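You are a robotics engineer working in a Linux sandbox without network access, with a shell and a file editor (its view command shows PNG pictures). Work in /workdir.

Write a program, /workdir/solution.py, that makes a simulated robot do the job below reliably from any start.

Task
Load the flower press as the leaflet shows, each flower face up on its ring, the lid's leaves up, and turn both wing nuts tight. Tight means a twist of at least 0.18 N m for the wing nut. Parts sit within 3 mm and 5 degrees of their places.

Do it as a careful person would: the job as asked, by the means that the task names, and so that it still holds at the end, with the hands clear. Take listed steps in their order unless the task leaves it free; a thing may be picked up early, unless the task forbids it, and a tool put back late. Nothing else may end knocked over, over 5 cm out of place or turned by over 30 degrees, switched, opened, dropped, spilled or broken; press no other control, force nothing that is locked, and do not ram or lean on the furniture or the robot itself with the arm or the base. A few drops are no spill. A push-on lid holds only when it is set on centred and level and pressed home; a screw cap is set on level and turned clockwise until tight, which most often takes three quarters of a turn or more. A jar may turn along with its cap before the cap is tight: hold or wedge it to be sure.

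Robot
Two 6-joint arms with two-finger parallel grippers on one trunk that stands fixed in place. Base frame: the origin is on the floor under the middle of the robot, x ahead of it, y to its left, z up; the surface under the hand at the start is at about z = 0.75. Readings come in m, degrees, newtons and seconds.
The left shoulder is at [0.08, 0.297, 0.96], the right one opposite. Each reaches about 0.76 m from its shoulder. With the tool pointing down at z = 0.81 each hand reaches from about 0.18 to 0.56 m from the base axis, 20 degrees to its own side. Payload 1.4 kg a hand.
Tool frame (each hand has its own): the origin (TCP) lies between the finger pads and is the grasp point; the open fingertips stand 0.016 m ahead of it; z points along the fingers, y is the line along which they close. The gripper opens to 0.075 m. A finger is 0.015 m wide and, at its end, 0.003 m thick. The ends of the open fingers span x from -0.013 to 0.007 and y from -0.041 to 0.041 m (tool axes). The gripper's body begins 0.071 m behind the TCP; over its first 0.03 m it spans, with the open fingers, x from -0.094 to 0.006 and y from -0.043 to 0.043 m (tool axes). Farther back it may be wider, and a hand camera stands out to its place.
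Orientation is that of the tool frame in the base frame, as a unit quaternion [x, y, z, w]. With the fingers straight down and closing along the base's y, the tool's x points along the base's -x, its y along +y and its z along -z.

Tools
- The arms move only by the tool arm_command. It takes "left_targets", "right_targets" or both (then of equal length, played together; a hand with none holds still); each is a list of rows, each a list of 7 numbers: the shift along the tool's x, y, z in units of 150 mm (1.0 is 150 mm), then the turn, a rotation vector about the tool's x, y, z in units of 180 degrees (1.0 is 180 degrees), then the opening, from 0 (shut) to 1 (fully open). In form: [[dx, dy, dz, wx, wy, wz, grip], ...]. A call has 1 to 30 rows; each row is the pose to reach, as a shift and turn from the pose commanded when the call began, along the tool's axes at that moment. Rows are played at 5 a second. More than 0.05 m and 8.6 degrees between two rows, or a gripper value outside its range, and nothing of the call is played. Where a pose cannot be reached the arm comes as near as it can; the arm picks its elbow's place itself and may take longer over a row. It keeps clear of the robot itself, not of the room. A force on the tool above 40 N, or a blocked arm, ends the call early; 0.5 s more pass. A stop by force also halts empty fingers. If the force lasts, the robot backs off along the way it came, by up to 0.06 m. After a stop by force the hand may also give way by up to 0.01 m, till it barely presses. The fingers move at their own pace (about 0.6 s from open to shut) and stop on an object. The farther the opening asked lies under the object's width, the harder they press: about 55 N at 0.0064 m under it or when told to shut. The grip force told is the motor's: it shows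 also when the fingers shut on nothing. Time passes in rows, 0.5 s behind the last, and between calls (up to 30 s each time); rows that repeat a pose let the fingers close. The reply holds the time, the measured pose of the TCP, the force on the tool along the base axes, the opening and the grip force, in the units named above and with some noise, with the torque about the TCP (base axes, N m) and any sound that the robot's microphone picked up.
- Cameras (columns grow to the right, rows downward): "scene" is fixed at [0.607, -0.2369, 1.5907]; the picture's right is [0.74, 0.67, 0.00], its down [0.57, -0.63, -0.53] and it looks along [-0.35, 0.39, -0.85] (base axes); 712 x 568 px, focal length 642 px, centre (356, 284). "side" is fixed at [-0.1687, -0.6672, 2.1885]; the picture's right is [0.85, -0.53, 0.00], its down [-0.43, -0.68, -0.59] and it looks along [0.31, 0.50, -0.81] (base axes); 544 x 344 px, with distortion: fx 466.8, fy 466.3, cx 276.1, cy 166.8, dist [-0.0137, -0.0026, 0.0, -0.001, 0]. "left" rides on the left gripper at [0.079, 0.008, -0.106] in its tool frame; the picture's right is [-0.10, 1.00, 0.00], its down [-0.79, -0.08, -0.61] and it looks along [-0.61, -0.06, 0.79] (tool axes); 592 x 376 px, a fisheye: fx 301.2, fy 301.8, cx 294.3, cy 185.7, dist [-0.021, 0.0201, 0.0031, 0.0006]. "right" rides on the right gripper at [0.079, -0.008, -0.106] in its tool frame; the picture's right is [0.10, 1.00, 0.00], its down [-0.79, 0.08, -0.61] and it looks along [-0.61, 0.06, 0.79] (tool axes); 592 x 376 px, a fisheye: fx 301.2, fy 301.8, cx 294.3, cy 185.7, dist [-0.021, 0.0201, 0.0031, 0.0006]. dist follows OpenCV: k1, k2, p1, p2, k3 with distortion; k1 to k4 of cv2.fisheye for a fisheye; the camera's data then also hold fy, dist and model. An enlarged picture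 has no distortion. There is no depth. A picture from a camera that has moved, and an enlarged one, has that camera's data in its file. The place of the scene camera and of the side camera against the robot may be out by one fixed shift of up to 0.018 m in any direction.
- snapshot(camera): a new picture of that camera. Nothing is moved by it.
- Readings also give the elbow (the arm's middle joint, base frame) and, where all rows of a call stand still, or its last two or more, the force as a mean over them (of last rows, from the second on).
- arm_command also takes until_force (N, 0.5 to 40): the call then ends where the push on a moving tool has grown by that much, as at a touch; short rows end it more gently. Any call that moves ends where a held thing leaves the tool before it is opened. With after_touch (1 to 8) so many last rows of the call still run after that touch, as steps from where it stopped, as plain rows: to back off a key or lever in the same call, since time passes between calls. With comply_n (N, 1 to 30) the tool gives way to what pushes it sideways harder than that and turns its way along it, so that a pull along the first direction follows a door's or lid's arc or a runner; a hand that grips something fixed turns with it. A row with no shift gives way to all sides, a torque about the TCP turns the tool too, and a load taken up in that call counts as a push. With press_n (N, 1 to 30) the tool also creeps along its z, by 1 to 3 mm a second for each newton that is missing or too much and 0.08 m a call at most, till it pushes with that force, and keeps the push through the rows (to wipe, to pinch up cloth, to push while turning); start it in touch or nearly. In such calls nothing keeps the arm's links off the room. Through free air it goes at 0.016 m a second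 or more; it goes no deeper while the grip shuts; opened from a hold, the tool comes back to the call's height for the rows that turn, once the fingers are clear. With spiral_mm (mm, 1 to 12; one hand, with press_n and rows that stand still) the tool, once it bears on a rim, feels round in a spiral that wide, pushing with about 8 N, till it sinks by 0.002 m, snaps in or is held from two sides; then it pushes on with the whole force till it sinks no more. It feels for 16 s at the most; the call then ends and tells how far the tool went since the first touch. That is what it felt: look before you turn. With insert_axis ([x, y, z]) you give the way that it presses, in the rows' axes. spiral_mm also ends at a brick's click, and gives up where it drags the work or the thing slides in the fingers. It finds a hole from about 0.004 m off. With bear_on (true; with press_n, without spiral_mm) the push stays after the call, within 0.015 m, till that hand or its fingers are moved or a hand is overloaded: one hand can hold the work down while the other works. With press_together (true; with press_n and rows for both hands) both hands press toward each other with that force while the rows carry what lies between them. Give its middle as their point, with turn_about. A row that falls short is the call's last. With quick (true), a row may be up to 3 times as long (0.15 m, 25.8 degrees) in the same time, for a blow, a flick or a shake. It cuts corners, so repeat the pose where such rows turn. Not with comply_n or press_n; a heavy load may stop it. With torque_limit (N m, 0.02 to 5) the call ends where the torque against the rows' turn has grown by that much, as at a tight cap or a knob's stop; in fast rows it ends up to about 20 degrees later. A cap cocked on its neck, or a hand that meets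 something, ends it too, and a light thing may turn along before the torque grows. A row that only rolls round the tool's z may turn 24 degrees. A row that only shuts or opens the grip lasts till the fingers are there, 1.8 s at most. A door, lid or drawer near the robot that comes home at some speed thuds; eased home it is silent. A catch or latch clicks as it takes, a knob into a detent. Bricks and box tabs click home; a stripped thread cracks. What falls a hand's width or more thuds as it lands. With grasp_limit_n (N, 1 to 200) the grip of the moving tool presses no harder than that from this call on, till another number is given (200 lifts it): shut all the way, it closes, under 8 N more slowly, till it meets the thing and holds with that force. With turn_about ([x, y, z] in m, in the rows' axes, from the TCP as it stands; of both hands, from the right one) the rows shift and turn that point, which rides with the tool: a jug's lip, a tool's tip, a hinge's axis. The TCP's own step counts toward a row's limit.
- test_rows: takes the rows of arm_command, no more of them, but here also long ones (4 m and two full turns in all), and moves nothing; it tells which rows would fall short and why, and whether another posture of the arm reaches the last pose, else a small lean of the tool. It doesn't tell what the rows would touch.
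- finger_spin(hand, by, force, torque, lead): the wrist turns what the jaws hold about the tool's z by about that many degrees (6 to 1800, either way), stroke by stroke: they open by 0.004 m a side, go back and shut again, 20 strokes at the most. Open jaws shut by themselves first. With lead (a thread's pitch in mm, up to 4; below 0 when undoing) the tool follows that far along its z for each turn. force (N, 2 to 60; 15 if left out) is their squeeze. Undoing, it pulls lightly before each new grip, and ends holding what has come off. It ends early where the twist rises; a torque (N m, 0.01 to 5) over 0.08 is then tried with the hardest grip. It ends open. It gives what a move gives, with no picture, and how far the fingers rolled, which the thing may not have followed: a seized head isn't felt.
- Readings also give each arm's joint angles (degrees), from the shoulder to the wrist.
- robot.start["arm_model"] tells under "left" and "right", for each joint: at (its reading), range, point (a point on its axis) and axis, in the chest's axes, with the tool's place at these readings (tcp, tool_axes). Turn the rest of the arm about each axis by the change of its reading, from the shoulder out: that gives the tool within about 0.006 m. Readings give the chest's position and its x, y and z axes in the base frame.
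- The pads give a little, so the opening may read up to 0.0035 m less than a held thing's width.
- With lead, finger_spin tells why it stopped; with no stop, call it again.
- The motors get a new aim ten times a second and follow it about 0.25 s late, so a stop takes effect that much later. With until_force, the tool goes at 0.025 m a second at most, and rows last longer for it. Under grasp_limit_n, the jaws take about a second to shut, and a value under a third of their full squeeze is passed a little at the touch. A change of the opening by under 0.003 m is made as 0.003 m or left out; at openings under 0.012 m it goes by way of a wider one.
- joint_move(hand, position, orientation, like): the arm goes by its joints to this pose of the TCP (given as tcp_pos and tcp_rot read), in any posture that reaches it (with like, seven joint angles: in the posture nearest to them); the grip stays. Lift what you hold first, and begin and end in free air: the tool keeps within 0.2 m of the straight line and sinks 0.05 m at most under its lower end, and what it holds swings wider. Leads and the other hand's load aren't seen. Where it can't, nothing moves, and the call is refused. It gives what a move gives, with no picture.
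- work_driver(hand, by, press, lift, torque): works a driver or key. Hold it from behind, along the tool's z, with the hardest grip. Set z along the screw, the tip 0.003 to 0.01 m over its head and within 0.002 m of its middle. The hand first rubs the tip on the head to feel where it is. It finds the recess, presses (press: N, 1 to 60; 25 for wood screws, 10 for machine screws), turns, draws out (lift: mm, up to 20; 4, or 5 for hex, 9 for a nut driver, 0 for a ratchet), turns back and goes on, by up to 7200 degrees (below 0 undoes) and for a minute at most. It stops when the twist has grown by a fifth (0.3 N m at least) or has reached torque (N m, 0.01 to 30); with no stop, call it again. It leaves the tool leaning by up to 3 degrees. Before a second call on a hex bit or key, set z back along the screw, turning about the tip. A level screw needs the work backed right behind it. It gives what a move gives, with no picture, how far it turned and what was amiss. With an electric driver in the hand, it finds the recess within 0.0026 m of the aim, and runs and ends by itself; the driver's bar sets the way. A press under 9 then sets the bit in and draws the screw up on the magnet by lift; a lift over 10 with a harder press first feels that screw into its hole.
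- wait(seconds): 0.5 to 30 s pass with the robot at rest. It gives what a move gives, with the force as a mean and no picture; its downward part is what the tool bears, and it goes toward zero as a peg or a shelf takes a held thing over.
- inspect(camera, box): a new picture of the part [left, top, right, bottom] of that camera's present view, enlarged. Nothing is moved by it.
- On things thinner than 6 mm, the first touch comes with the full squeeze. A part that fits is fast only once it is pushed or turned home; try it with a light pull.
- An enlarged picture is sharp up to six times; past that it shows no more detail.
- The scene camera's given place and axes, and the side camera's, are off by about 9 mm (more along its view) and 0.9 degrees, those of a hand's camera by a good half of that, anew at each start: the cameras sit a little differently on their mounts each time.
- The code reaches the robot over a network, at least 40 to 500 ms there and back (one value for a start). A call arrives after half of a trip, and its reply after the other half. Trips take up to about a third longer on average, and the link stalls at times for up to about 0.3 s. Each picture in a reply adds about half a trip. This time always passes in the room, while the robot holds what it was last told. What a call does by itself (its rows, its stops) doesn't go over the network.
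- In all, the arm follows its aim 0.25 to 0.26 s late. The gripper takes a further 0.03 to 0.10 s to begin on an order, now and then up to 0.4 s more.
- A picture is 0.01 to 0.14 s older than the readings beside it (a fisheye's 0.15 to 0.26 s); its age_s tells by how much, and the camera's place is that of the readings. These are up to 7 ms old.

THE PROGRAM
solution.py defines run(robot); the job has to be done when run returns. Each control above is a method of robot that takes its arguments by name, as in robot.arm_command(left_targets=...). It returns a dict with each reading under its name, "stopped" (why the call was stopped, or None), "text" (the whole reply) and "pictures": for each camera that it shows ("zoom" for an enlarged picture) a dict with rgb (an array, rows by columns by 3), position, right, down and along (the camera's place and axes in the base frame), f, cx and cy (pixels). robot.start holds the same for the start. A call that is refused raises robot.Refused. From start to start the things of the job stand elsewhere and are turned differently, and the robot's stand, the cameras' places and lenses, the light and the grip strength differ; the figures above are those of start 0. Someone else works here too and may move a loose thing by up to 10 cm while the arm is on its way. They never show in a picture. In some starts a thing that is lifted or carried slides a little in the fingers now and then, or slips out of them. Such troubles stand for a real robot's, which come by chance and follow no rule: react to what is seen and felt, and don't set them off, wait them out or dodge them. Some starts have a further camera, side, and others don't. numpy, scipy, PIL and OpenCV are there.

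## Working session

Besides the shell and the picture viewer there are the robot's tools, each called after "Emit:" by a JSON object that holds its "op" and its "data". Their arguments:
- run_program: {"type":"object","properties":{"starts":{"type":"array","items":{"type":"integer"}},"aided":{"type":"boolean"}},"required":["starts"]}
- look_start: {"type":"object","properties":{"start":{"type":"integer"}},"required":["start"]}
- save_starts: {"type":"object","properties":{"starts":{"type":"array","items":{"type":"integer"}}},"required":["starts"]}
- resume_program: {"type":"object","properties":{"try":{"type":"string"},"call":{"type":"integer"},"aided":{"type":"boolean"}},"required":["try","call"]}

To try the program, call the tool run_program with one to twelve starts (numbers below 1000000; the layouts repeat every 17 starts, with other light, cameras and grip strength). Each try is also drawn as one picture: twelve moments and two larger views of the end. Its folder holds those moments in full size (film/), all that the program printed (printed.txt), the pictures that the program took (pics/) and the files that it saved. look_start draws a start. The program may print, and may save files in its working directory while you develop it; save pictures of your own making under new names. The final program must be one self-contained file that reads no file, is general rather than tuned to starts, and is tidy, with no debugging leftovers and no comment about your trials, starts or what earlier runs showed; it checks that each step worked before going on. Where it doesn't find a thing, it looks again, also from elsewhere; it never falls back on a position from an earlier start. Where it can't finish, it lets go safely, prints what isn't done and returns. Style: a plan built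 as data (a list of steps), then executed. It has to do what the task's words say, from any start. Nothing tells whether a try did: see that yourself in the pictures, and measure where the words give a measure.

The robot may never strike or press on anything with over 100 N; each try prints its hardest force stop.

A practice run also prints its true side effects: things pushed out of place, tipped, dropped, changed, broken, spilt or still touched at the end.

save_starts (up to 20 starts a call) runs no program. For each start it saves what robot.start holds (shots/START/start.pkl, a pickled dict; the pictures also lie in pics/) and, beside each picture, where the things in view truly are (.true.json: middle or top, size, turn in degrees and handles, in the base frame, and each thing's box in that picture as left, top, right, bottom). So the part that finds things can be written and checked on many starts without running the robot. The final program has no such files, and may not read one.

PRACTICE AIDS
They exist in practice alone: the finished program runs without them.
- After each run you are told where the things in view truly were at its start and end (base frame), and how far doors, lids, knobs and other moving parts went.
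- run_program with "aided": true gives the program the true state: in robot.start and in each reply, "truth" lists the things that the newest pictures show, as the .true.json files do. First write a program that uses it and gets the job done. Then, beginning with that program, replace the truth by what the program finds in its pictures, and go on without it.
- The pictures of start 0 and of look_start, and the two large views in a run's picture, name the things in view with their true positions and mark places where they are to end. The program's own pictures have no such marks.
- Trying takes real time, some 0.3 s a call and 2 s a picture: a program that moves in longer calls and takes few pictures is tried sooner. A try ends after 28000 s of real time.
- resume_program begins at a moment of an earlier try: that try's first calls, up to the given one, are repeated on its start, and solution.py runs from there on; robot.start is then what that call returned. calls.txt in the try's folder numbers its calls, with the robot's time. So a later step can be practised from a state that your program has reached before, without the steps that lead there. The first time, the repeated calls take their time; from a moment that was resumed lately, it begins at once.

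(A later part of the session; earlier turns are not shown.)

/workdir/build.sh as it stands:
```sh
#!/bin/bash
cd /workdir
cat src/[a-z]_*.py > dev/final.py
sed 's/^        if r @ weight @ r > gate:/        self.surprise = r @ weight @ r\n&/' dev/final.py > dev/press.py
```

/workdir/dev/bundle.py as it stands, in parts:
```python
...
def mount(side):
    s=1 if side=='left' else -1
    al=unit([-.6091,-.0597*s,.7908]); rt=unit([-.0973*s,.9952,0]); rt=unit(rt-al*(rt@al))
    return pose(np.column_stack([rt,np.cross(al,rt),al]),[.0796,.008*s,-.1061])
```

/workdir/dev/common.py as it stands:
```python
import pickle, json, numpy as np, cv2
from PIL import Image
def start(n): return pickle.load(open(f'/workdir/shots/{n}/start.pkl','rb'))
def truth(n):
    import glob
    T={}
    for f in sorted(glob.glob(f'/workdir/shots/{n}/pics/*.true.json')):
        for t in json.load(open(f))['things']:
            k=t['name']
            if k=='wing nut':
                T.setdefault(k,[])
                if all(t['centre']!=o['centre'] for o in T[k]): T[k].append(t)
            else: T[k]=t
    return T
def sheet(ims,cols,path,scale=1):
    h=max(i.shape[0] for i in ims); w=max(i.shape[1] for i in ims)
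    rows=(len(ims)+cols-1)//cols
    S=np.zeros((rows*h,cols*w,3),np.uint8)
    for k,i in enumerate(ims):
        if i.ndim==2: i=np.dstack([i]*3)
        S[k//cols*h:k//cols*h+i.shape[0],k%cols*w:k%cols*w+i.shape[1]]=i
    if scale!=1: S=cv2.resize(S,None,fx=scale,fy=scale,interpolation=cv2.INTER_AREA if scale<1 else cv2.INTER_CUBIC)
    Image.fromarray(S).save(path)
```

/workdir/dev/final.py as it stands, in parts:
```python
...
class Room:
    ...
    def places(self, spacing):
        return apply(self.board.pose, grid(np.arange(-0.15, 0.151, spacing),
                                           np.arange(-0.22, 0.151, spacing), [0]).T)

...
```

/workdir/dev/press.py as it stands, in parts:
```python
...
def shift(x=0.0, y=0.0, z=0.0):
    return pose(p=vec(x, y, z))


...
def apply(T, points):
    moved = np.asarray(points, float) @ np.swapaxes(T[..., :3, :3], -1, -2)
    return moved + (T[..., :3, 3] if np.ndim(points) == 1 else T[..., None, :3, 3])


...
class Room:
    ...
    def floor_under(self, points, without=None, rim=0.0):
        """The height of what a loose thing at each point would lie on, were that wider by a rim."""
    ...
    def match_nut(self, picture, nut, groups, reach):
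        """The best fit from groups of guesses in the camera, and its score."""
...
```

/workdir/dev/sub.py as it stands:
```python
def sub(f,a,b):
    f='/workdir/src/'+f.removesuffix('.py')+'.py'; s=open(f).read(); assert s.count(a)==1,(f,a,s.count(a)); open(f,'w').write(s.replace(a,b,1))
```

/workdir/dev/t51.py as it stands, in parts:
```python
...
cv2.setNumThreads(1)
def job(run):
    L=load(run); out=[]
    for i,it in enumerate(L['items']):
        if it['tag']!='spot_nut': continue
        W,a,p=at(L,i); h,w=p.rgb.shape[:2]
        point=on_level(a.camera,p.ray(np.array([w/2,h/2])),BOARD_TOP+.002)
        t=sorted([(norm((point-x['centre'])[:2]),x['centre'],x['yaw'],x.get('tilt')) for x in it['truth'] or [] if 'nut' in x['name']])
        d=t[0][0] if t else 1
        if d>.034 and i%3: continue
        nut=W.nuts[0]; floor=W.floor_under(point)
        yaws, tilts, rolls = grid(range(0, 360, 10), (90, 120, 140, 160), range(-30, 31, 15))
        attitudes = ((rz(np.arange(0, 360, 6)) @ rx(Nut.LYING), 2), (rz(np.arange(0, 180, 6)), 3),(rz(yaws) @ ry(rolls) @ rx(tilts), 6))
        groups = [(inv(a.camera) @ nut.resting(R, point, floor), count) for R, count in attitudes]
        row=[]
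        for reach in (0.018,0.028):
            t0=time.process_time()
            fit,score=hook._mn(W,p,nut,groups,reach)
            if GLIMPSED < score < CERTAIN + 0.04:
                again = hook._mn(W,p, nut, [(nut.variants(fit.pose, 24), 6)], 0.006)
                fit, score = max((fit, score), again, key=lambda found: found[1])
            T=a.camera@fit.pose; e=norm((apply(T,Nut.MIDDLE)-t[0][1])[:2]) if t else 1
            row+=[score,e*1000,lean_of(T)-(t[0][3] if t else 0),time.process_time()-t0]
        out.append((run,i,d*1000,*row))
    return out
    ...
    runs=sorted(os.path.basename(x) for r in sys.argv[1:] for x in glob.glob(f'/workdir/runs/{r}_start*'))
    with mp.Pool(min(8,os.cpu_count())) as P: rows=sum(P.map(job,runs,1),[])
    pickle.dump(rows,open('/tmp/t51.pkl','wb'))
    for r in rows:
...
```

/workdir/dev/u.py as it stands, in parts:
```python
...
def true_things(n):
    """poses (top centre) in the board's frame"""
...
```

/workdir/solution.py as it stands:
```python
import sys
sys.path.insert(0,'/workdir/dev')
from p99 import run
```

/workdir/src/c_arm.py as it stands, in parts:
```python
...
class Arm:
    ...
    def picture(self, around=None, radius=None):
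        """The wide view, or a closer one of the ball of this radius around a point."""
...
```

```bash
cd /workdir && python - <<'E'
import sys; sys.path.insert(0,'dev')
from sub import sub
sub('g_sight','''picture, floor = arm.picture(point, 0.04), self.floor_under(point)''','''picture, floor = arm.picture(point, 0.047), self.floor_under(point)''')
sub('g_sight','''self.match_nut(picture, nut, groups, 0.018)''','''self.match_nut(picture, nut, groups, 0.027)''')
sub('j_nuts','''    eyes = apply(shift(z=HOVER) @ tools, user.mount[:3, 3])
    sight = nut.middle + np.linspace(0.08, 0.6, 12)[:, None, None] * (eyes - nut.middle)
    cost += 5 * (sight[..., 2] < room.floor_under(sight) + 0.003).any(0)
''','''    eyes = apply(shift(z=HOVER) @ tools, user.mount[:3, 3])
    sight = nut.middle + np.linspace(0.1, 0.9, 17)[:, None, None] * (eyes - nut.middle)
    cost += 12 * (sight[..., 2] < room.floor_under(sight, rim=0.005) + 0.004).any(0)
''')
sub('l_plan','TRIES = 8','TRIES, TRIES_A_SURVEY = 12, 4')
sub('l_plan','''            if attempt == TRIES // 2:
''','''            if attempt and attempt % TRIES_A_SURVEY == 0:
''')
E
cat /tmp/bash_jobs.1000/bd31213a8952/stdout; ps aux | grep t51 | head
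```

```text
2
agent    11990  0.0  0.0   4320  2660 ?        S    00:32   0:00 grep t51
```

```bash
cd /workdir && cat src/i_steps.py src/k_turn.py
```

```text
# ------------------------------------------------------------------------------ loading the press

def plate_grips(room, plate):
    """Tool poses that take a plate across its width, their costs, and whether they touch down."""
    headings, tilts, rolls, offsets = grid((0, 180), range(-20, 41, 10), (-8, -4, 0, 4, 8),
                                           (-0.03, -0.015, 0, 0.015))
    tools = plate.pose @ pose(rz(headings)) @ hand(vec(offsets, 0, 0), 0, tilts, rolls)
    cost = (tilts / 30) ** 2 + abs(rolls) / 4 + ((offsets + 0.008) / 0.025) ** 2
    height = plate.pose[2, 3] - min(plate.size[2] + 0.5 * MM, 0.01)
    floor = room.floor_under(plate.middle, plate)
    if floor < REST_TOP - MM and height < floor + MM:
        return sunk(tools, plate.size[1], floor, True), cost + abs(rolls), True
    return sunk(tools, plate.size[1], height, False), cost, False


def look_round(room):
    for arm in room.arms:
        room.survey(arm)
    for thing in room.things:
        room.locate(thing)
    room.right.nut, room.left.nut = sorted(room.nuts, key=lambda nut: nut.middle[1])


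def site_cost(poses):
    return (((poses[..., 0, 3] - 0.34) / 0.05) ** 2 + (poses[..., 1, 3] / 0.04) ** 2
            + (wrap(yaw_of(poses) - 90, 180) / 15) ** 2)


def site_press(room):
    """Sets the press crosswise before the robot, where each hand reaches over one stud."""
    base = room.base
    room.locate(base)
    places = room.places(0.01) + UP * base.height
    sites = np.concatenate([pose(rz(yaw), places) for yaw in (-100, -90, -80)])
    sites = np.concatenate([[base.pose], sites[site_cost(sites) < 8]])
    cost = site_cost(sites) + (np.maximum(0, 0.04 - room.space(base, sites)) / 0.012) ** 2
    if cost[0] < cost.min() + 1.5:
        return
    tools, cost, site = *plate_grips(room, base)[:2], sites[cost.argmin()]
    options = []
    for arm, there in itertools.product(room.arms, (site, site @ pose(rz(180)))):
        placed = there @ inv(base.pose) @ tools
        best, total = room.choose(
            arm, [tools, shift(z=HOVER) @ tools, placed, shift(z=HOVER) @ placed], cost,
            without=[base, *room.arms], opening=0.07)
        options.append((total, arm, best, there))
    _, arm, best, site = min(options, key=lambda option: option[0])
    if best is None:
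        raise Setback("neither hand can take the base")
    room.take(arm, base, tools[best], FIRM, base.size[1])
    room.travel(arm, shift(z=0.015) @ site @ inv(arm.hold))
    room.see_load(arm)
    arm.settle(shift(z=0.003) @ site @ inv(arm.hold), 2 * MM)
    arm.slide(shift(z=-0.001) @ site @ inv(arm.hold), 0.003)
    arm.release()
    base.put(pose(rz(yaw_of(base.pose)), vec(*base.pose[:2, 3], site[2, 3])), FLAT)
    room.confirm(arm, base)


def find_front(room):
    """Turns the base's frame so that its lettered side, the leaflet's front, lies toward -y."""
    base, arm = room.base, room.right
    room.locate(base)
    near = -1 if base.pose[0, 1] > 0 else 1
    side = pose(rx(90), base.size * [0, near / 2, -0.5])
    room.view(arm, apply(base.pose, side[:3, 3]), 0.19, yaw_of(base.pose) + 90 * -near,
              unit(vec(0.7, 0, -0.7)))
    picture = arm.picture(base.middle, 0.13)
    room.confirm(arm, base, picture)
    if picture.lettered(room.fit(arm, picture, base).pose @ side) == (near > 0):
        base.origin = base.origin @ pose(rz(180))


def thread_plate(room, plate):
    """Lowers a plate over both studs."""
    base = room.base
    room.locate(base)
    if plate.loaded:
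        return
    room.locate(plate)
    covered = [flower for flower in room.flowers if flower.loaded and base.cover is room.white]
    seat = base.rise + max([flower.height for flower in covered], default=0)
    tools, cost, touch = plate_grips(room, plate)

    def over(height, flip):
        return base.pose @ pose(rz(flip), UP * (height + plate.size[2]))

    options = []
    for arm, flip in itertools.product(room.arms, (0, 180)):
        placed = over(seat, flip) @ inv(plate.pose) @ tools
        best, total = room.choose(
            arm, [tools, shift(z=HOVER) @ tools, placed, shift(z=0.045) @ placed], cost,
            without=[base, plate, room.board, *room.flowers, *room.arms], opening=0.068)
        options.append((total + abs(gap(plate.pose, over(0, flip))[5]) / 400, arm, best, flip))
    _, arm, best, flip = min(options, key=lambda option: option[0])
    if best is None:
        plate.lose()
        raise Setback(f"neither hand can take the {plate.name}")
    room.take(arm, plate, tools[best], MODERATE, plate.size[1], touch)
    room.see_load(arm)
    for _ in range(4):
        beside = shift(np.array([-0.07, 0.07])) @ over(STUD_HEIGHT + 0.022, flip) @ inv(arm.hold)
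        ease = np.minimum(arm.slack(beside) / 10, room.clearance(arm, beside) / 0.008)
        room.travel(arm, beside[np.argmax(np.minimum(ease, 1))])
        room.confirm(arm, base)
        arm.settle(over(STUD_HEIGHT + 0.022, flip) @ inv(arm.hold), 3 * MM, 4 * MM)
        room.see_load(arm)
        arm.settle(over(STUD_HEIGHT + 0.003, flip) @ inv(arm.hold), 0.7 * MM)
        pressed = over(STUD_HEIGHT - 0.009, flip) @ inv(arm.hold)
        arm.slide(pressed, 0.003)
        if gap(pressed, arm.pose)[2] > 0.004:
            arm.stir(pressed, 2.5 * MM)
        base.loosen(PUSHED)
        room.see_load(arm)
        holes = apply(inv(base.pose) @ arm.pose @ arm.hold, vec([-STUD, STUD], 0, -plate.size[2]))
        if holes[:, 2].max() < STUD_HEIGHT - 0.0033:
            break
        arm.lift(0.03)
    else:
        raise Setback(f"the {plate.name} does not go over the studs")
    arm.slide(shift(z=seat + MM - holes[:, 2].mean()) @ arm.pose, 0.006)
    arm.release()
    base.add_plate(plate, seat)
    for flower in covered:
        flower.origin = None
    room.confirm(arm, base)


def seat_of(room, flower):
    """The pose that a flower has in the middle of its ring."""
    along = RING * (room.flowers.index(flower) - 1)
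    return room.base.pose @ shift(along, 0, room.base.rise + flower.height)


def see_on_ring(room, arm, flower):
    """Looks closely at a laid flower. Returns its seat, found from the printed rings alone."""
    pad, seat = room.base.pose @ shift(z=room.base.rise), seat_of(room, flower)
    picture = arm.picture(seat[:3, 3], 0.055)
    rings = max((Fit(picture, lambda eye: RINGS, inv(arm.camera) @ pad @ shift(*offset),
                     spread_of(*[2 * MM] * 3, 0.3, 0.3, 1), REACHES) for offset in NEARBY),
                key=lambda fit: fit.match)
    seat = rings.pose @ inv(pad) @ seat
    place = picture.rosette(seat @ shift(z=-PETALS), flower.colour, 0.034, 0.034, 0.4 * MM)
    if rings.match < 0.5 or place is None or norm(place) > 0.012:
        room.base.lose()
        flower.lose()
        raise Setback(f"the {flower.name} is not seen on its ring")
    flower.put(arm.camera @ seat @ pose(p=place), FLAT)
    return arm.camera @ seat


def centre_flower(room, arm, flower, seat):
    """Lets the flower onto the pad, and again until it is seen in the middle of its ring.

    It is never moved sideways in touch with the pad, which would drag the press along.
    """
    for attempt in range(7):
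        tool, pad = seat @ inv(arm.hold), seat[2, 3] - flower.height
        overhang = max(0, pad - apply(tool, fingertips(arm.width))[:, 2].min())
        arm.settle(shift(z=0.0035 + overhang) @ tool, 0.6 * MM, 1.2 * MM)
        arm.open_round(0.004)
        seat = see_on_ring(room, arm, flower)
        if norm(gap(seat, flower.pose)[:2]) < (1 + 0.1 * attempt) * MM:
            return arm.lift(HOVER + 0.01)
        arm.settle(sunk(arm.pose[None], arm.width, pad + MM, True)[0], 2 * MM, MM)
        arm.grasp(flower, GENTLE)
        arm.lift(0.007)
    arm.release()
    raise Setback(f"the {flower.name} does not stay in the middle of its ring")


def lay_flower(room, flower):
    """Lays a flower on its ring on the white pad."""
    base, flower.loaded = room.base, False
    room.locate(base)
    room.locate(flower)
    flip = pose(rz(0 if flower.pose[:3, 0] @ base.pose[:3, 0] > 0 else 180))

    def over(height):
        return shift(z=height) @ seat_of(room, flower) @ flip

    underside = flower.pose[2, 3] - flower.height
    touch = underside - room.floor_under(flower.middle) < 0.004
    headings, tilts = grid(range(-180, 180, 15), range(-20, 41, 10))
    tools = sunk(hand(flower.middle, headings, tilts), flower.size[1],
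                 underside + 0.5 * MM * (not touch), touch)
    placed = over(0.002) @ inv(flower.pose) @ tools
    options = []
    for arm in room.arms:
        best, total = room.choose(
            arm, [tools, shift(z=HOVER) @ tools, placed, shift(z=HOVER) @ placed],
            (tilts / 30) ** 2, -0.002, without=[flower, *room.arms], opening=(0.029, 0.044))
        options.append((total, arm, best))
    _, arm, best = min(options, key=lambda option: option[0])
    if best is None:
        flower.lose()
        raise Setback(f"neither hand can take the {flower.name}")
    room.take(arm, flower, tools[best], GENTLE, flower.size[1], touch)
    room.travel(arm, over(HOVER) @ inv(arm.hold))
    room.confirm(arm, base)
    arm.settle(over(0.009) @ inv(arm.hold), 1.5 * MM)
    centre_flower(room, arm, flower, over(0))
    flower.loaded = True


def check_flowers(room):
    """Looks at all the flowers once more before they are covered, and lays strayed ones again."""
    base, arm = room.base, room.right
    room.locate(base)
    for flower in room.flowers:
        if not (flower.loaded and flower.known):
            lay_flower(room, flower)
    room.view(arm, base.middle, 0.2, yaw_of(base.pose) % 180 - 90)
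    room.confirm(arm, base)
    for flower in room.flowers:
        flower.loaded = norm(gap(see_on_ring(room, arm, flower), flower.pose)[:2]) < 1.9 * MM
    if not all(flower.loaded for flower in room.flowers):
        raise Setback("a flower has strayed from its ring")


# ------------------------------------------------------------------------- turning the nuts tight

PITCH, TIGHT = 1 * MM, 0.3
NUT_OPENING, BOSS_OPENING, WING_PLAY = 0.05, 0.0105, 10
BOSS_GRIP = UP * (4 * MM + FINGERTIP)


def end_of(room, arm):
    """Which way along the base the end on this arm's side lies."""
    return arm.sign * np.sign(room.base.pose[1, 0])


def on_stud(room, arm, height):
    return apply(room.base.pose, (STUD * end_of(room, arm), 0, height))


def steady_press(room, arm):
    """Grips the press by this arm's end, leaning away from the other stud."""
    base, end = room.base, end_of(room, arm)
    if arm.astride is base:
        return
    tilts, rolls, places = grid(range(20, 51, 5), (-5, 0, 5), (0.07, 0.078, 0.086))
    tools = base.pose @ hand(vec(end * places, 0, 0), 90 + 90 * end, tilts, rolls)
    tools = sunk(tools @ shift(z=-FINGERTIP), base.size[1], base.pose[2, 3] - 0.006, False)
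    backed = tools @ shift(z=-0.05)
    cost = abs(tilts - 40) / 10 + abs(rolls) / 3 + abs(places - 0.078) / 0.01
    best, _ = room.choose(arm, [tools, backed], cost, without=[base, *room.arms], opening=0.07)
    if best is None:
        raise Setback(f"the {arm.side} hand cannot hold the press")
    target = inv(base.pose) @ tools[best]
    arm.opening = FULL_OPENING
    room.travel(arm, backed[best])
    room.confirm(arm, base)
    arm.astride = base
    arm.slide(base.pose @ target)
    arm.settle(base.pose @ target, 1.5 * MM)
    arm.grip(0, MODERATE)
    base.loosen(PUSHED)
    if not base.fits(arm.width):
        raise Setback("the fingers have missed the press")


def swing(room, arm, point):
    """The first and the last heading of the widest clockwise turn of the tool at a point."""
    ahead = point - arm.shoulder[:3, 3]
    headings = np.degrees(np.arctan2(ahead[1], ahead[0])) + np.arange(150, -151, -5)
    tools = hand(point, headings)
    clear = room.clearance(arm, tools, NUT_OPENING, [room.base, *room.nuts], load=False) > 0
    free = clear & (arm.slack(tools) > 5)
    if free.sum() < 40:
        raise Setback(f"the {arm.side} hand has no room to turn over its stud")
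    runs = ndimage.label(free)[0]
    return headings[runs == np.bincount(runs[free]).argmax()][[0, -1]]


def wind(arm, axis, tool, angle, pace):
    """Turns the tool clockwise down the thread. Returns whether it has met a tight twist."""
    angles = np.linspace(0, angle, 1 + int(np.ceil(abs(angle) / pace)))[1:]
    screw = pose(rz(-angles), axis - UP * PITCH * angles[:, None] / 360)
    stopped = arm.follow(screw @ pose(p=-axis) @ tool, torque_limit=TIGHT, quick=pace > 8)
    return "torque" in (stopped or "")


def start_nut(room, arm):
    """Sets this arm's nut on its stud, and turns it into the thread."""
    base, nut = room.base, arm.nut
    room.take(arm, nut, stand_nut(room, arm), MODERATE, nut.size[0])
    room.see_load(arm)
    first, last = swing(room, arm, on_stud(room, arm, STUD_HEIGHT) + BOSS_GRIP) + [-5, 5]

    def over(height):
        yaw = first + yaw_of(pose(DOWN) @ arm.hold)
        return pose(rz(yaw), on_stud(room, arm, STUD_HEIGHT + height)) @ inv(arm.hold)

    def depth():
        return on_stud(room, arm, STUD_HEIGHT)[2] - (arm.pose @ arm.hold)[2, 3]

    room.travel(arm, over(0.022))
    steady_press(room, room.other(arm))
    for _ in range(4):
        room.confirm(arm, base)
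        room.see_load(arm)
        arm.settle(over(0.003), 0.6 * MM)
        pressed = over(-0.006)
        arm.slide(pressed, 0.002)
        room.see_load(arm)
        if depth() > 1.4 * MM:
            foot = (arm.pose @ arm.hold)[:3, 3]
            arm.held, arm.astride, nut.loaded = None, nut, True
            wind(arm, foot, pressed, first - last, 7.5)
            if depth() > 1.9 * MM:
                break
            wind(arm, foot, arm.pose, last - first, 7.5)
            arm.held, arm.astride, nut.loaded = nut, None, False
        arm.slide(over(0.022))
    else:
        raise Setback(f"the {nut.name} does not go onto its stud")
    nut.put(upright(arm.pose @ arm.hold), ON_STUD)
    arm.grip(NUT_OPENING)
    face_nut(room, arm)
    see_on_stud(room, arm)


def see_on_stud(room, arm):
    """Confirms a nut on its stud. Returns how far it is turned back from where it was believed."""
    nut = arm.nut
    guesses = inv(arm.camera) @ nut.pose @ pose(rz(np.arange(0, 180, 8)))
    fit, score = room.match_nut(arm.picture(nut.middle, 0.04), nut, [(guesses, 3)], 0.009)
    turned = yaw_of(arm.camera @ fit.pose) - yaw_of(nut.pose)
    nut.origin = nut.origin @ pose(rz(turned))
    nut.loosen(ON_STUD * [2, 2, 0.1, 0.5, 0.5, 1])
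    if score < CONFIRMED or not room.absorb(arm, nut, fit, 80):
        nut.lose()
        raise Setback(f"the {nut.name} is not seen on its stud")
    return wrap(turned, 180)


def face_nut(room, arm):
    """Swings the open hand back round its nut. Returns its aim, and the angle then left ahead."""
    point = arm.nut.pose[:3, 3] + BOSS_GRIP
    first, last = swing(room, arm, point)
    heading = first - (first - yaw_of(arm.nut.pose) + WING_PLAY) % 180
    tool = hand(point, heading)
    if norm(gap(arm.pose, tool)[3:]) > 12:
        arm.sweep(room.leg(arm, arm.pose, tool))
    return tool, heading - last


def reach_nut(room, arm):
    """Brings the open fingers round a nut on its stud, while the other hand steadies the press."""
    nut = arm.nut
    if arm.astride is nut:
        return
    room.locate(room.base)
    if site_cost(room.base.pose) > 12:
        site_press(room)
    stud = on_stud(room, arm, STUD_HEIGHT - 0.005)
    if nut.loaded and nut.known:
        nut.put(shift(*stud[:2], nut.pose[2, 3]), ON_STUD)
    elif nut.loaded:
        nut.lose(pose(p=stud))
    room.locate(nut)
    nut.loaded = norm(nut.pose[:3, 3] - stud) < 0.01 and lean_of(nut.pose) < 10
    if not nut.loaded:
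        return start_nut(room, arm)
    steady_press(room, room.other(arm))
    point = nut.pose[:3, 3] + BOSS_GRIP
    tool = hand(point, swing(room, arm, point)[0] - 50)
    room.travel(arm, shift(z=HOVER) @ tool)
    see_on_stud(room, arm)
    arm.astride, arm.opening = nut, NUT_OPENING
    arm.slide(pose(tool[:3, :3], nut.pose[:3, 3] + BOSS_GRIP))
    face_nut(room, arm)
    see_on_stud(room, arm)


def stroke(room, arm, pace):
    """Closes the fingers lightly on the nut's boss, so that they drive a wing, and turns.

    Returns how far the nut has gone, and whether it has resisted with a tight twist.
    """
    nut = arm.nut
    tool, angle = face_nut(room, arm)
    arm.settle(tool, 2 * MM, 1.5 * MM)
    arm.grip(BOSS_OPENING, FIRM)
    if arm.width > 0.02:
        raise Setback(f"the fingers do not close round the {nut.name}")
    before = arm.pose
    resisted = wind(arm, nut.pose[:3, 3], tool, angle, pace)
    turned = (10 - gap(before, arm.pose)[5]) % 360 - 10
    nut.origin = shift(z=-PITCH * turned / 360) @ nut.origin @ pose(rz(-turned))
    arm.grip(NUT_OPENING)
    face_nut(room, arm)
    return turned - see_on_stud(room, arm), resisted


def screw_on(room, arm):
    """Puts this arm's nut on, and runs it down its stud until it is about to touch the lid."""
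    reach_nut(room, arm)
    for _ in range(16):
        above = arm.nut.pose[:3, 3] - on_stud(room, arm, room.base.rise)
        if above[2] < 0.7 * PITCH or stroke(room, arm, 14)[1]:
            return
    raise Setback(f"the {arm.nut.name} does not run down its stud")


def tighten(room, arm):
    """Turns this arm's nut until it resists and goes no farther. Returns how far it has gone."""
    reach_nut(room, arm)
    total = 0
    for _ in range(16):
        turned, resisted = stroke(room, arm, 6.5)
        total += turned
        if resisted and turned < 20:
            return total
    raise Setback(f"the {arm.nut.name} does not come tight")


def tighten_both(room):
    """Tightens the nuts in turn, until one is found tight after the other has been tightened."""
    for visit, arm in enumerate([room.right, room.left] * 4):
        if tighten(room, arm) < 20 and visit > 0:
            return
    raise Setback("the wing nuts do not stay tight")
```

```bash
cat /tmp/bash_jobs.1000/bd31213a8952/stdout; kill -- -$(cat /tmp/bash_jobs.1000/bd31213a8952/pid); cd /workdir/dev && python - <<'E'
s=open('t51.py').read()
s=s.replace("if d>.034 and i%3: continue","if i not in PICK[run]: continue")
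s=s.replace("def job(run):","PICK={'040_start100':[6,24,48,109,150,42,72,74,7],'040_start96':range(100,125)}\ndef job(run):")
s=s.replace("        out.append((run,i,d*1000,*row))","        out.append((run,i,d*1000,*row)); print(run,i,'d%.0f | %.2f e%.0f l%.0f %.1fs| %.2f e%.0f l%.0f %.1fs'%out[-1][2:],flush=True)")
s=s.replace("    with mp.Pool","    runs=list(PICK)\n    with mp.Pool")
s=s[:s.index("    pickle.dump(rows")]
open('t52.py','w').write(s)
E
time OMP_NUM_THREADS=1 OPENBLAS_NUM_THREADS=1 timeout 280 python t52.py 040; rm -f trace.txt blob.bin
```

```text
2
040_start100 6 d12 | 0.70 e1 l0 7.5s| 0.70 e1 l0 10.4s
040_start96 101 d442 | 0.21 e448 l2 7.9s| 0.21 e448 l2 10.5s
040_start100 7 d292 | 0.30 e296 l-20 7.7s| 0.31 e282 l-23 10.7s
040_start96 103 d14 | 0.51 e5 l17 8.8s| 0.51 e5 l17 11.6s
040_start100 24 d22 | 0.33 e7 l0 7.4s| 0.69 e3 l-0 10.5s
040_start96 104 d13 | 0.49 e2 l12 8.8s| 0.49 e2 l12 11.3s
040_start100 42 d474 | 0.45 e486 l20 9.0s| 0.39 e485 l25 12.0s
040_start96 112 d6 | 0.41 e2 l-1 8.7s| 0.41 e2 l-1 11.7s
040_start100 48 d29 | 0.27 e10 l4 7.7s| 0.63 e3 l-1 11.0s
040_start96 113 d3 | 0.55 e3 l19 9.0s| 0.55 e3 l19 11.6s
040_start100 72 d529 | 0.43 e529 l36 8.9s| 0.43 e529 l36 11.6s
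040_start96 115 d6 | 0.48 e2 l0 8.6s| 0.48 e2 l0 11.7s
040_start100 74 d498 | 0.50 e498 l-110 9.3s| 0.50 e498 l-110 11.5s
040_start96 116 d6 | 0.53 e5 l5 8.9s| 0.53 e5 l5 11.1s
040_start100 109 d3 | 0.68 e2 l-1 7.5s| 0.68 e2 l-1 10.6s
040_start96 119 d5 | 0.66 e0 l0 7.9s| 0.66 e0 l0 10.6s
040_start100 150 d7 | 0.73 e3 l0 7.6s| 0.73 e3 l0 10.0s
040_start96 122 d3 | 0.67 e0 l1 7.0s| 0.67 e0 l1 10.2s
040_start96 124 d2 | 0.66 e0 l1 8.1s| 0.66 e0 l1 9.8s
real	3m52.175s
user	6m3.967s
sys	0m9.234s
```

```bash
cd /workdir/dev && python - <<'E'
from u import *
for n in range(17):
    t=true_things(n); print(n,[(t[k][:2,3]*1000).round() for k in ('nut0','nut1','press base')])
E
grep -a -i -n "nut" ../runs/040_start100/printed.txt | head -5; ls ../runs/040_start100
```

```text
0 [array([ 87., -85.]), array([131.,  61.]), array([-81.,  23.])]
1 [array([130.,  60.]), array([  -4., -153.]), array([-29.,  32.])]
2 [array([176., 101.]), array([17., -0.]), array([ 94., -82.])]
3 [array([96., 11.]), array([  81., -198.]), array([-69., -73.])]
4 [array([-129., -224.]), array([  76., -194.]), array([-67., -79.])]
5 [array([17., 98.]), array([-131.,   35.]), array([  88., -104.])]
6 [array([-94., -63.]), array([139., -72.]), array([49., 17.])]
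7 [array([164.,  91.]), array([-52., 102.]), array([ 45., -34.])]
8 [array([-138., -212.]), array([-174.,  -64.]), array([ 33., -72.])]
9 [array([ 166., -179.]), array([-90.,  88.]), array([111., -10.])]
10 [array([  98., -336.]), array([-122., -211.]), array([-91., -15.])]
11 [array([173.,  21.]), array([  94., -210.]), array([-53.,  70.])]
12 [array([-173.,  -49.]), array([182., -81.]), array([-17., -29.])]
13 [array([-212.,   90.]), array([-100.,  -16.]), array([ 55., -17.])]
14 [array([ -52., -136.]), array([137.,  17.]), array([-77.,  22.])]
15 [array([ 116., -353.]), array([-18., -22.]), array([98.,  3.])]
16 [array([148.,  18.]), array([-128., -124.]), array([  67., -157.])]
blob.bin
calls.txt
film
film.png
log.pkl
marks.pkl
pics
printed.txt
report.txt
solution.py
trace.txt
```

```bash
cd /workdir && python - <<'E'
import sys; sys.path.insert(0,'dev')
from sub import sub
sub('g_sight','''        on_leaflet = (places[..., 0] > 0.205) & (abs(places[..., 1] + 0.03) < 0.29)
        on_table = apply(level, places)[..., 0] > 0.16
        covered = ndimage.binary_erosion(covered & on_table & ~on_leaflet, iterations=3)
''','''        on_leaflet = (places[..., 0] > 0.205) & (abs(places[..., 1] + 0.03) < 0.29)
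        on_bare_table = (apply(level, places)[..., 0] > 0.16) & (places[..., 1] < 0.4) & ~on_leaflet
        covered = ndimage.binary_erosion(covered & on_bare_table, iterations=3)
''')
sub('l_plan','TRIES, TRIES_A_SURVEY = 12, 4','TRIES, TRIES_PER_SURVEY = 12, 4')
sub('l_plan','attempt % TRIES_A_SURVEY','attempt % TRIES_PER_SURVEY')
E
./build.sh && python dev/lint.py; cp dev/final.py solution.py; cp dev/final.py dev/final_041.py; python -c "import ast;ast.parse(open('solution.py').read())"; head -40 solution.py; wc -l solution.py
```

```text
unused def run
2154 lines
"""Loads the flower press as its leaflet shows and turns both wing nuts tight.

The arms' readings are some degrees off, so every picture of a hand camera feeds one filter that
holds the errors of both arms and the poses of the things. Lengths are in m, angles in degrees.
"""
import contextlib
import functools
import itertools
import time

import cv2
import numpy as np
from scipy import ndimage
from scipy.optimize import least_squares
from scipy.spatial.transform import Rotation

MM = 1e-3
UP = np.array([0.0, 0.0, 1.0])


class Setback(Exception):
    """A step did not come off, but may if it is tried again."""


# ------------------------------------------------------------------------------------- geometry

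def turn(axis, angle):
    angle = np.radians(np.asarray(angle, float))
    i, j = (axis + 1) % 3, (axis + 2) % 3
    R = np.zeros(angle.shape + (3, 3))
    R[..., axis, axis] = 1
    R[..., i, i] = R[..., j, j] = np.cos(angle)
    R[..., j, i], R[..., i, j] = np.sin(angle), -np.sin(angle)
    return R


def rx(angle):
    return turn(0, angle)


2153 solution.py
```

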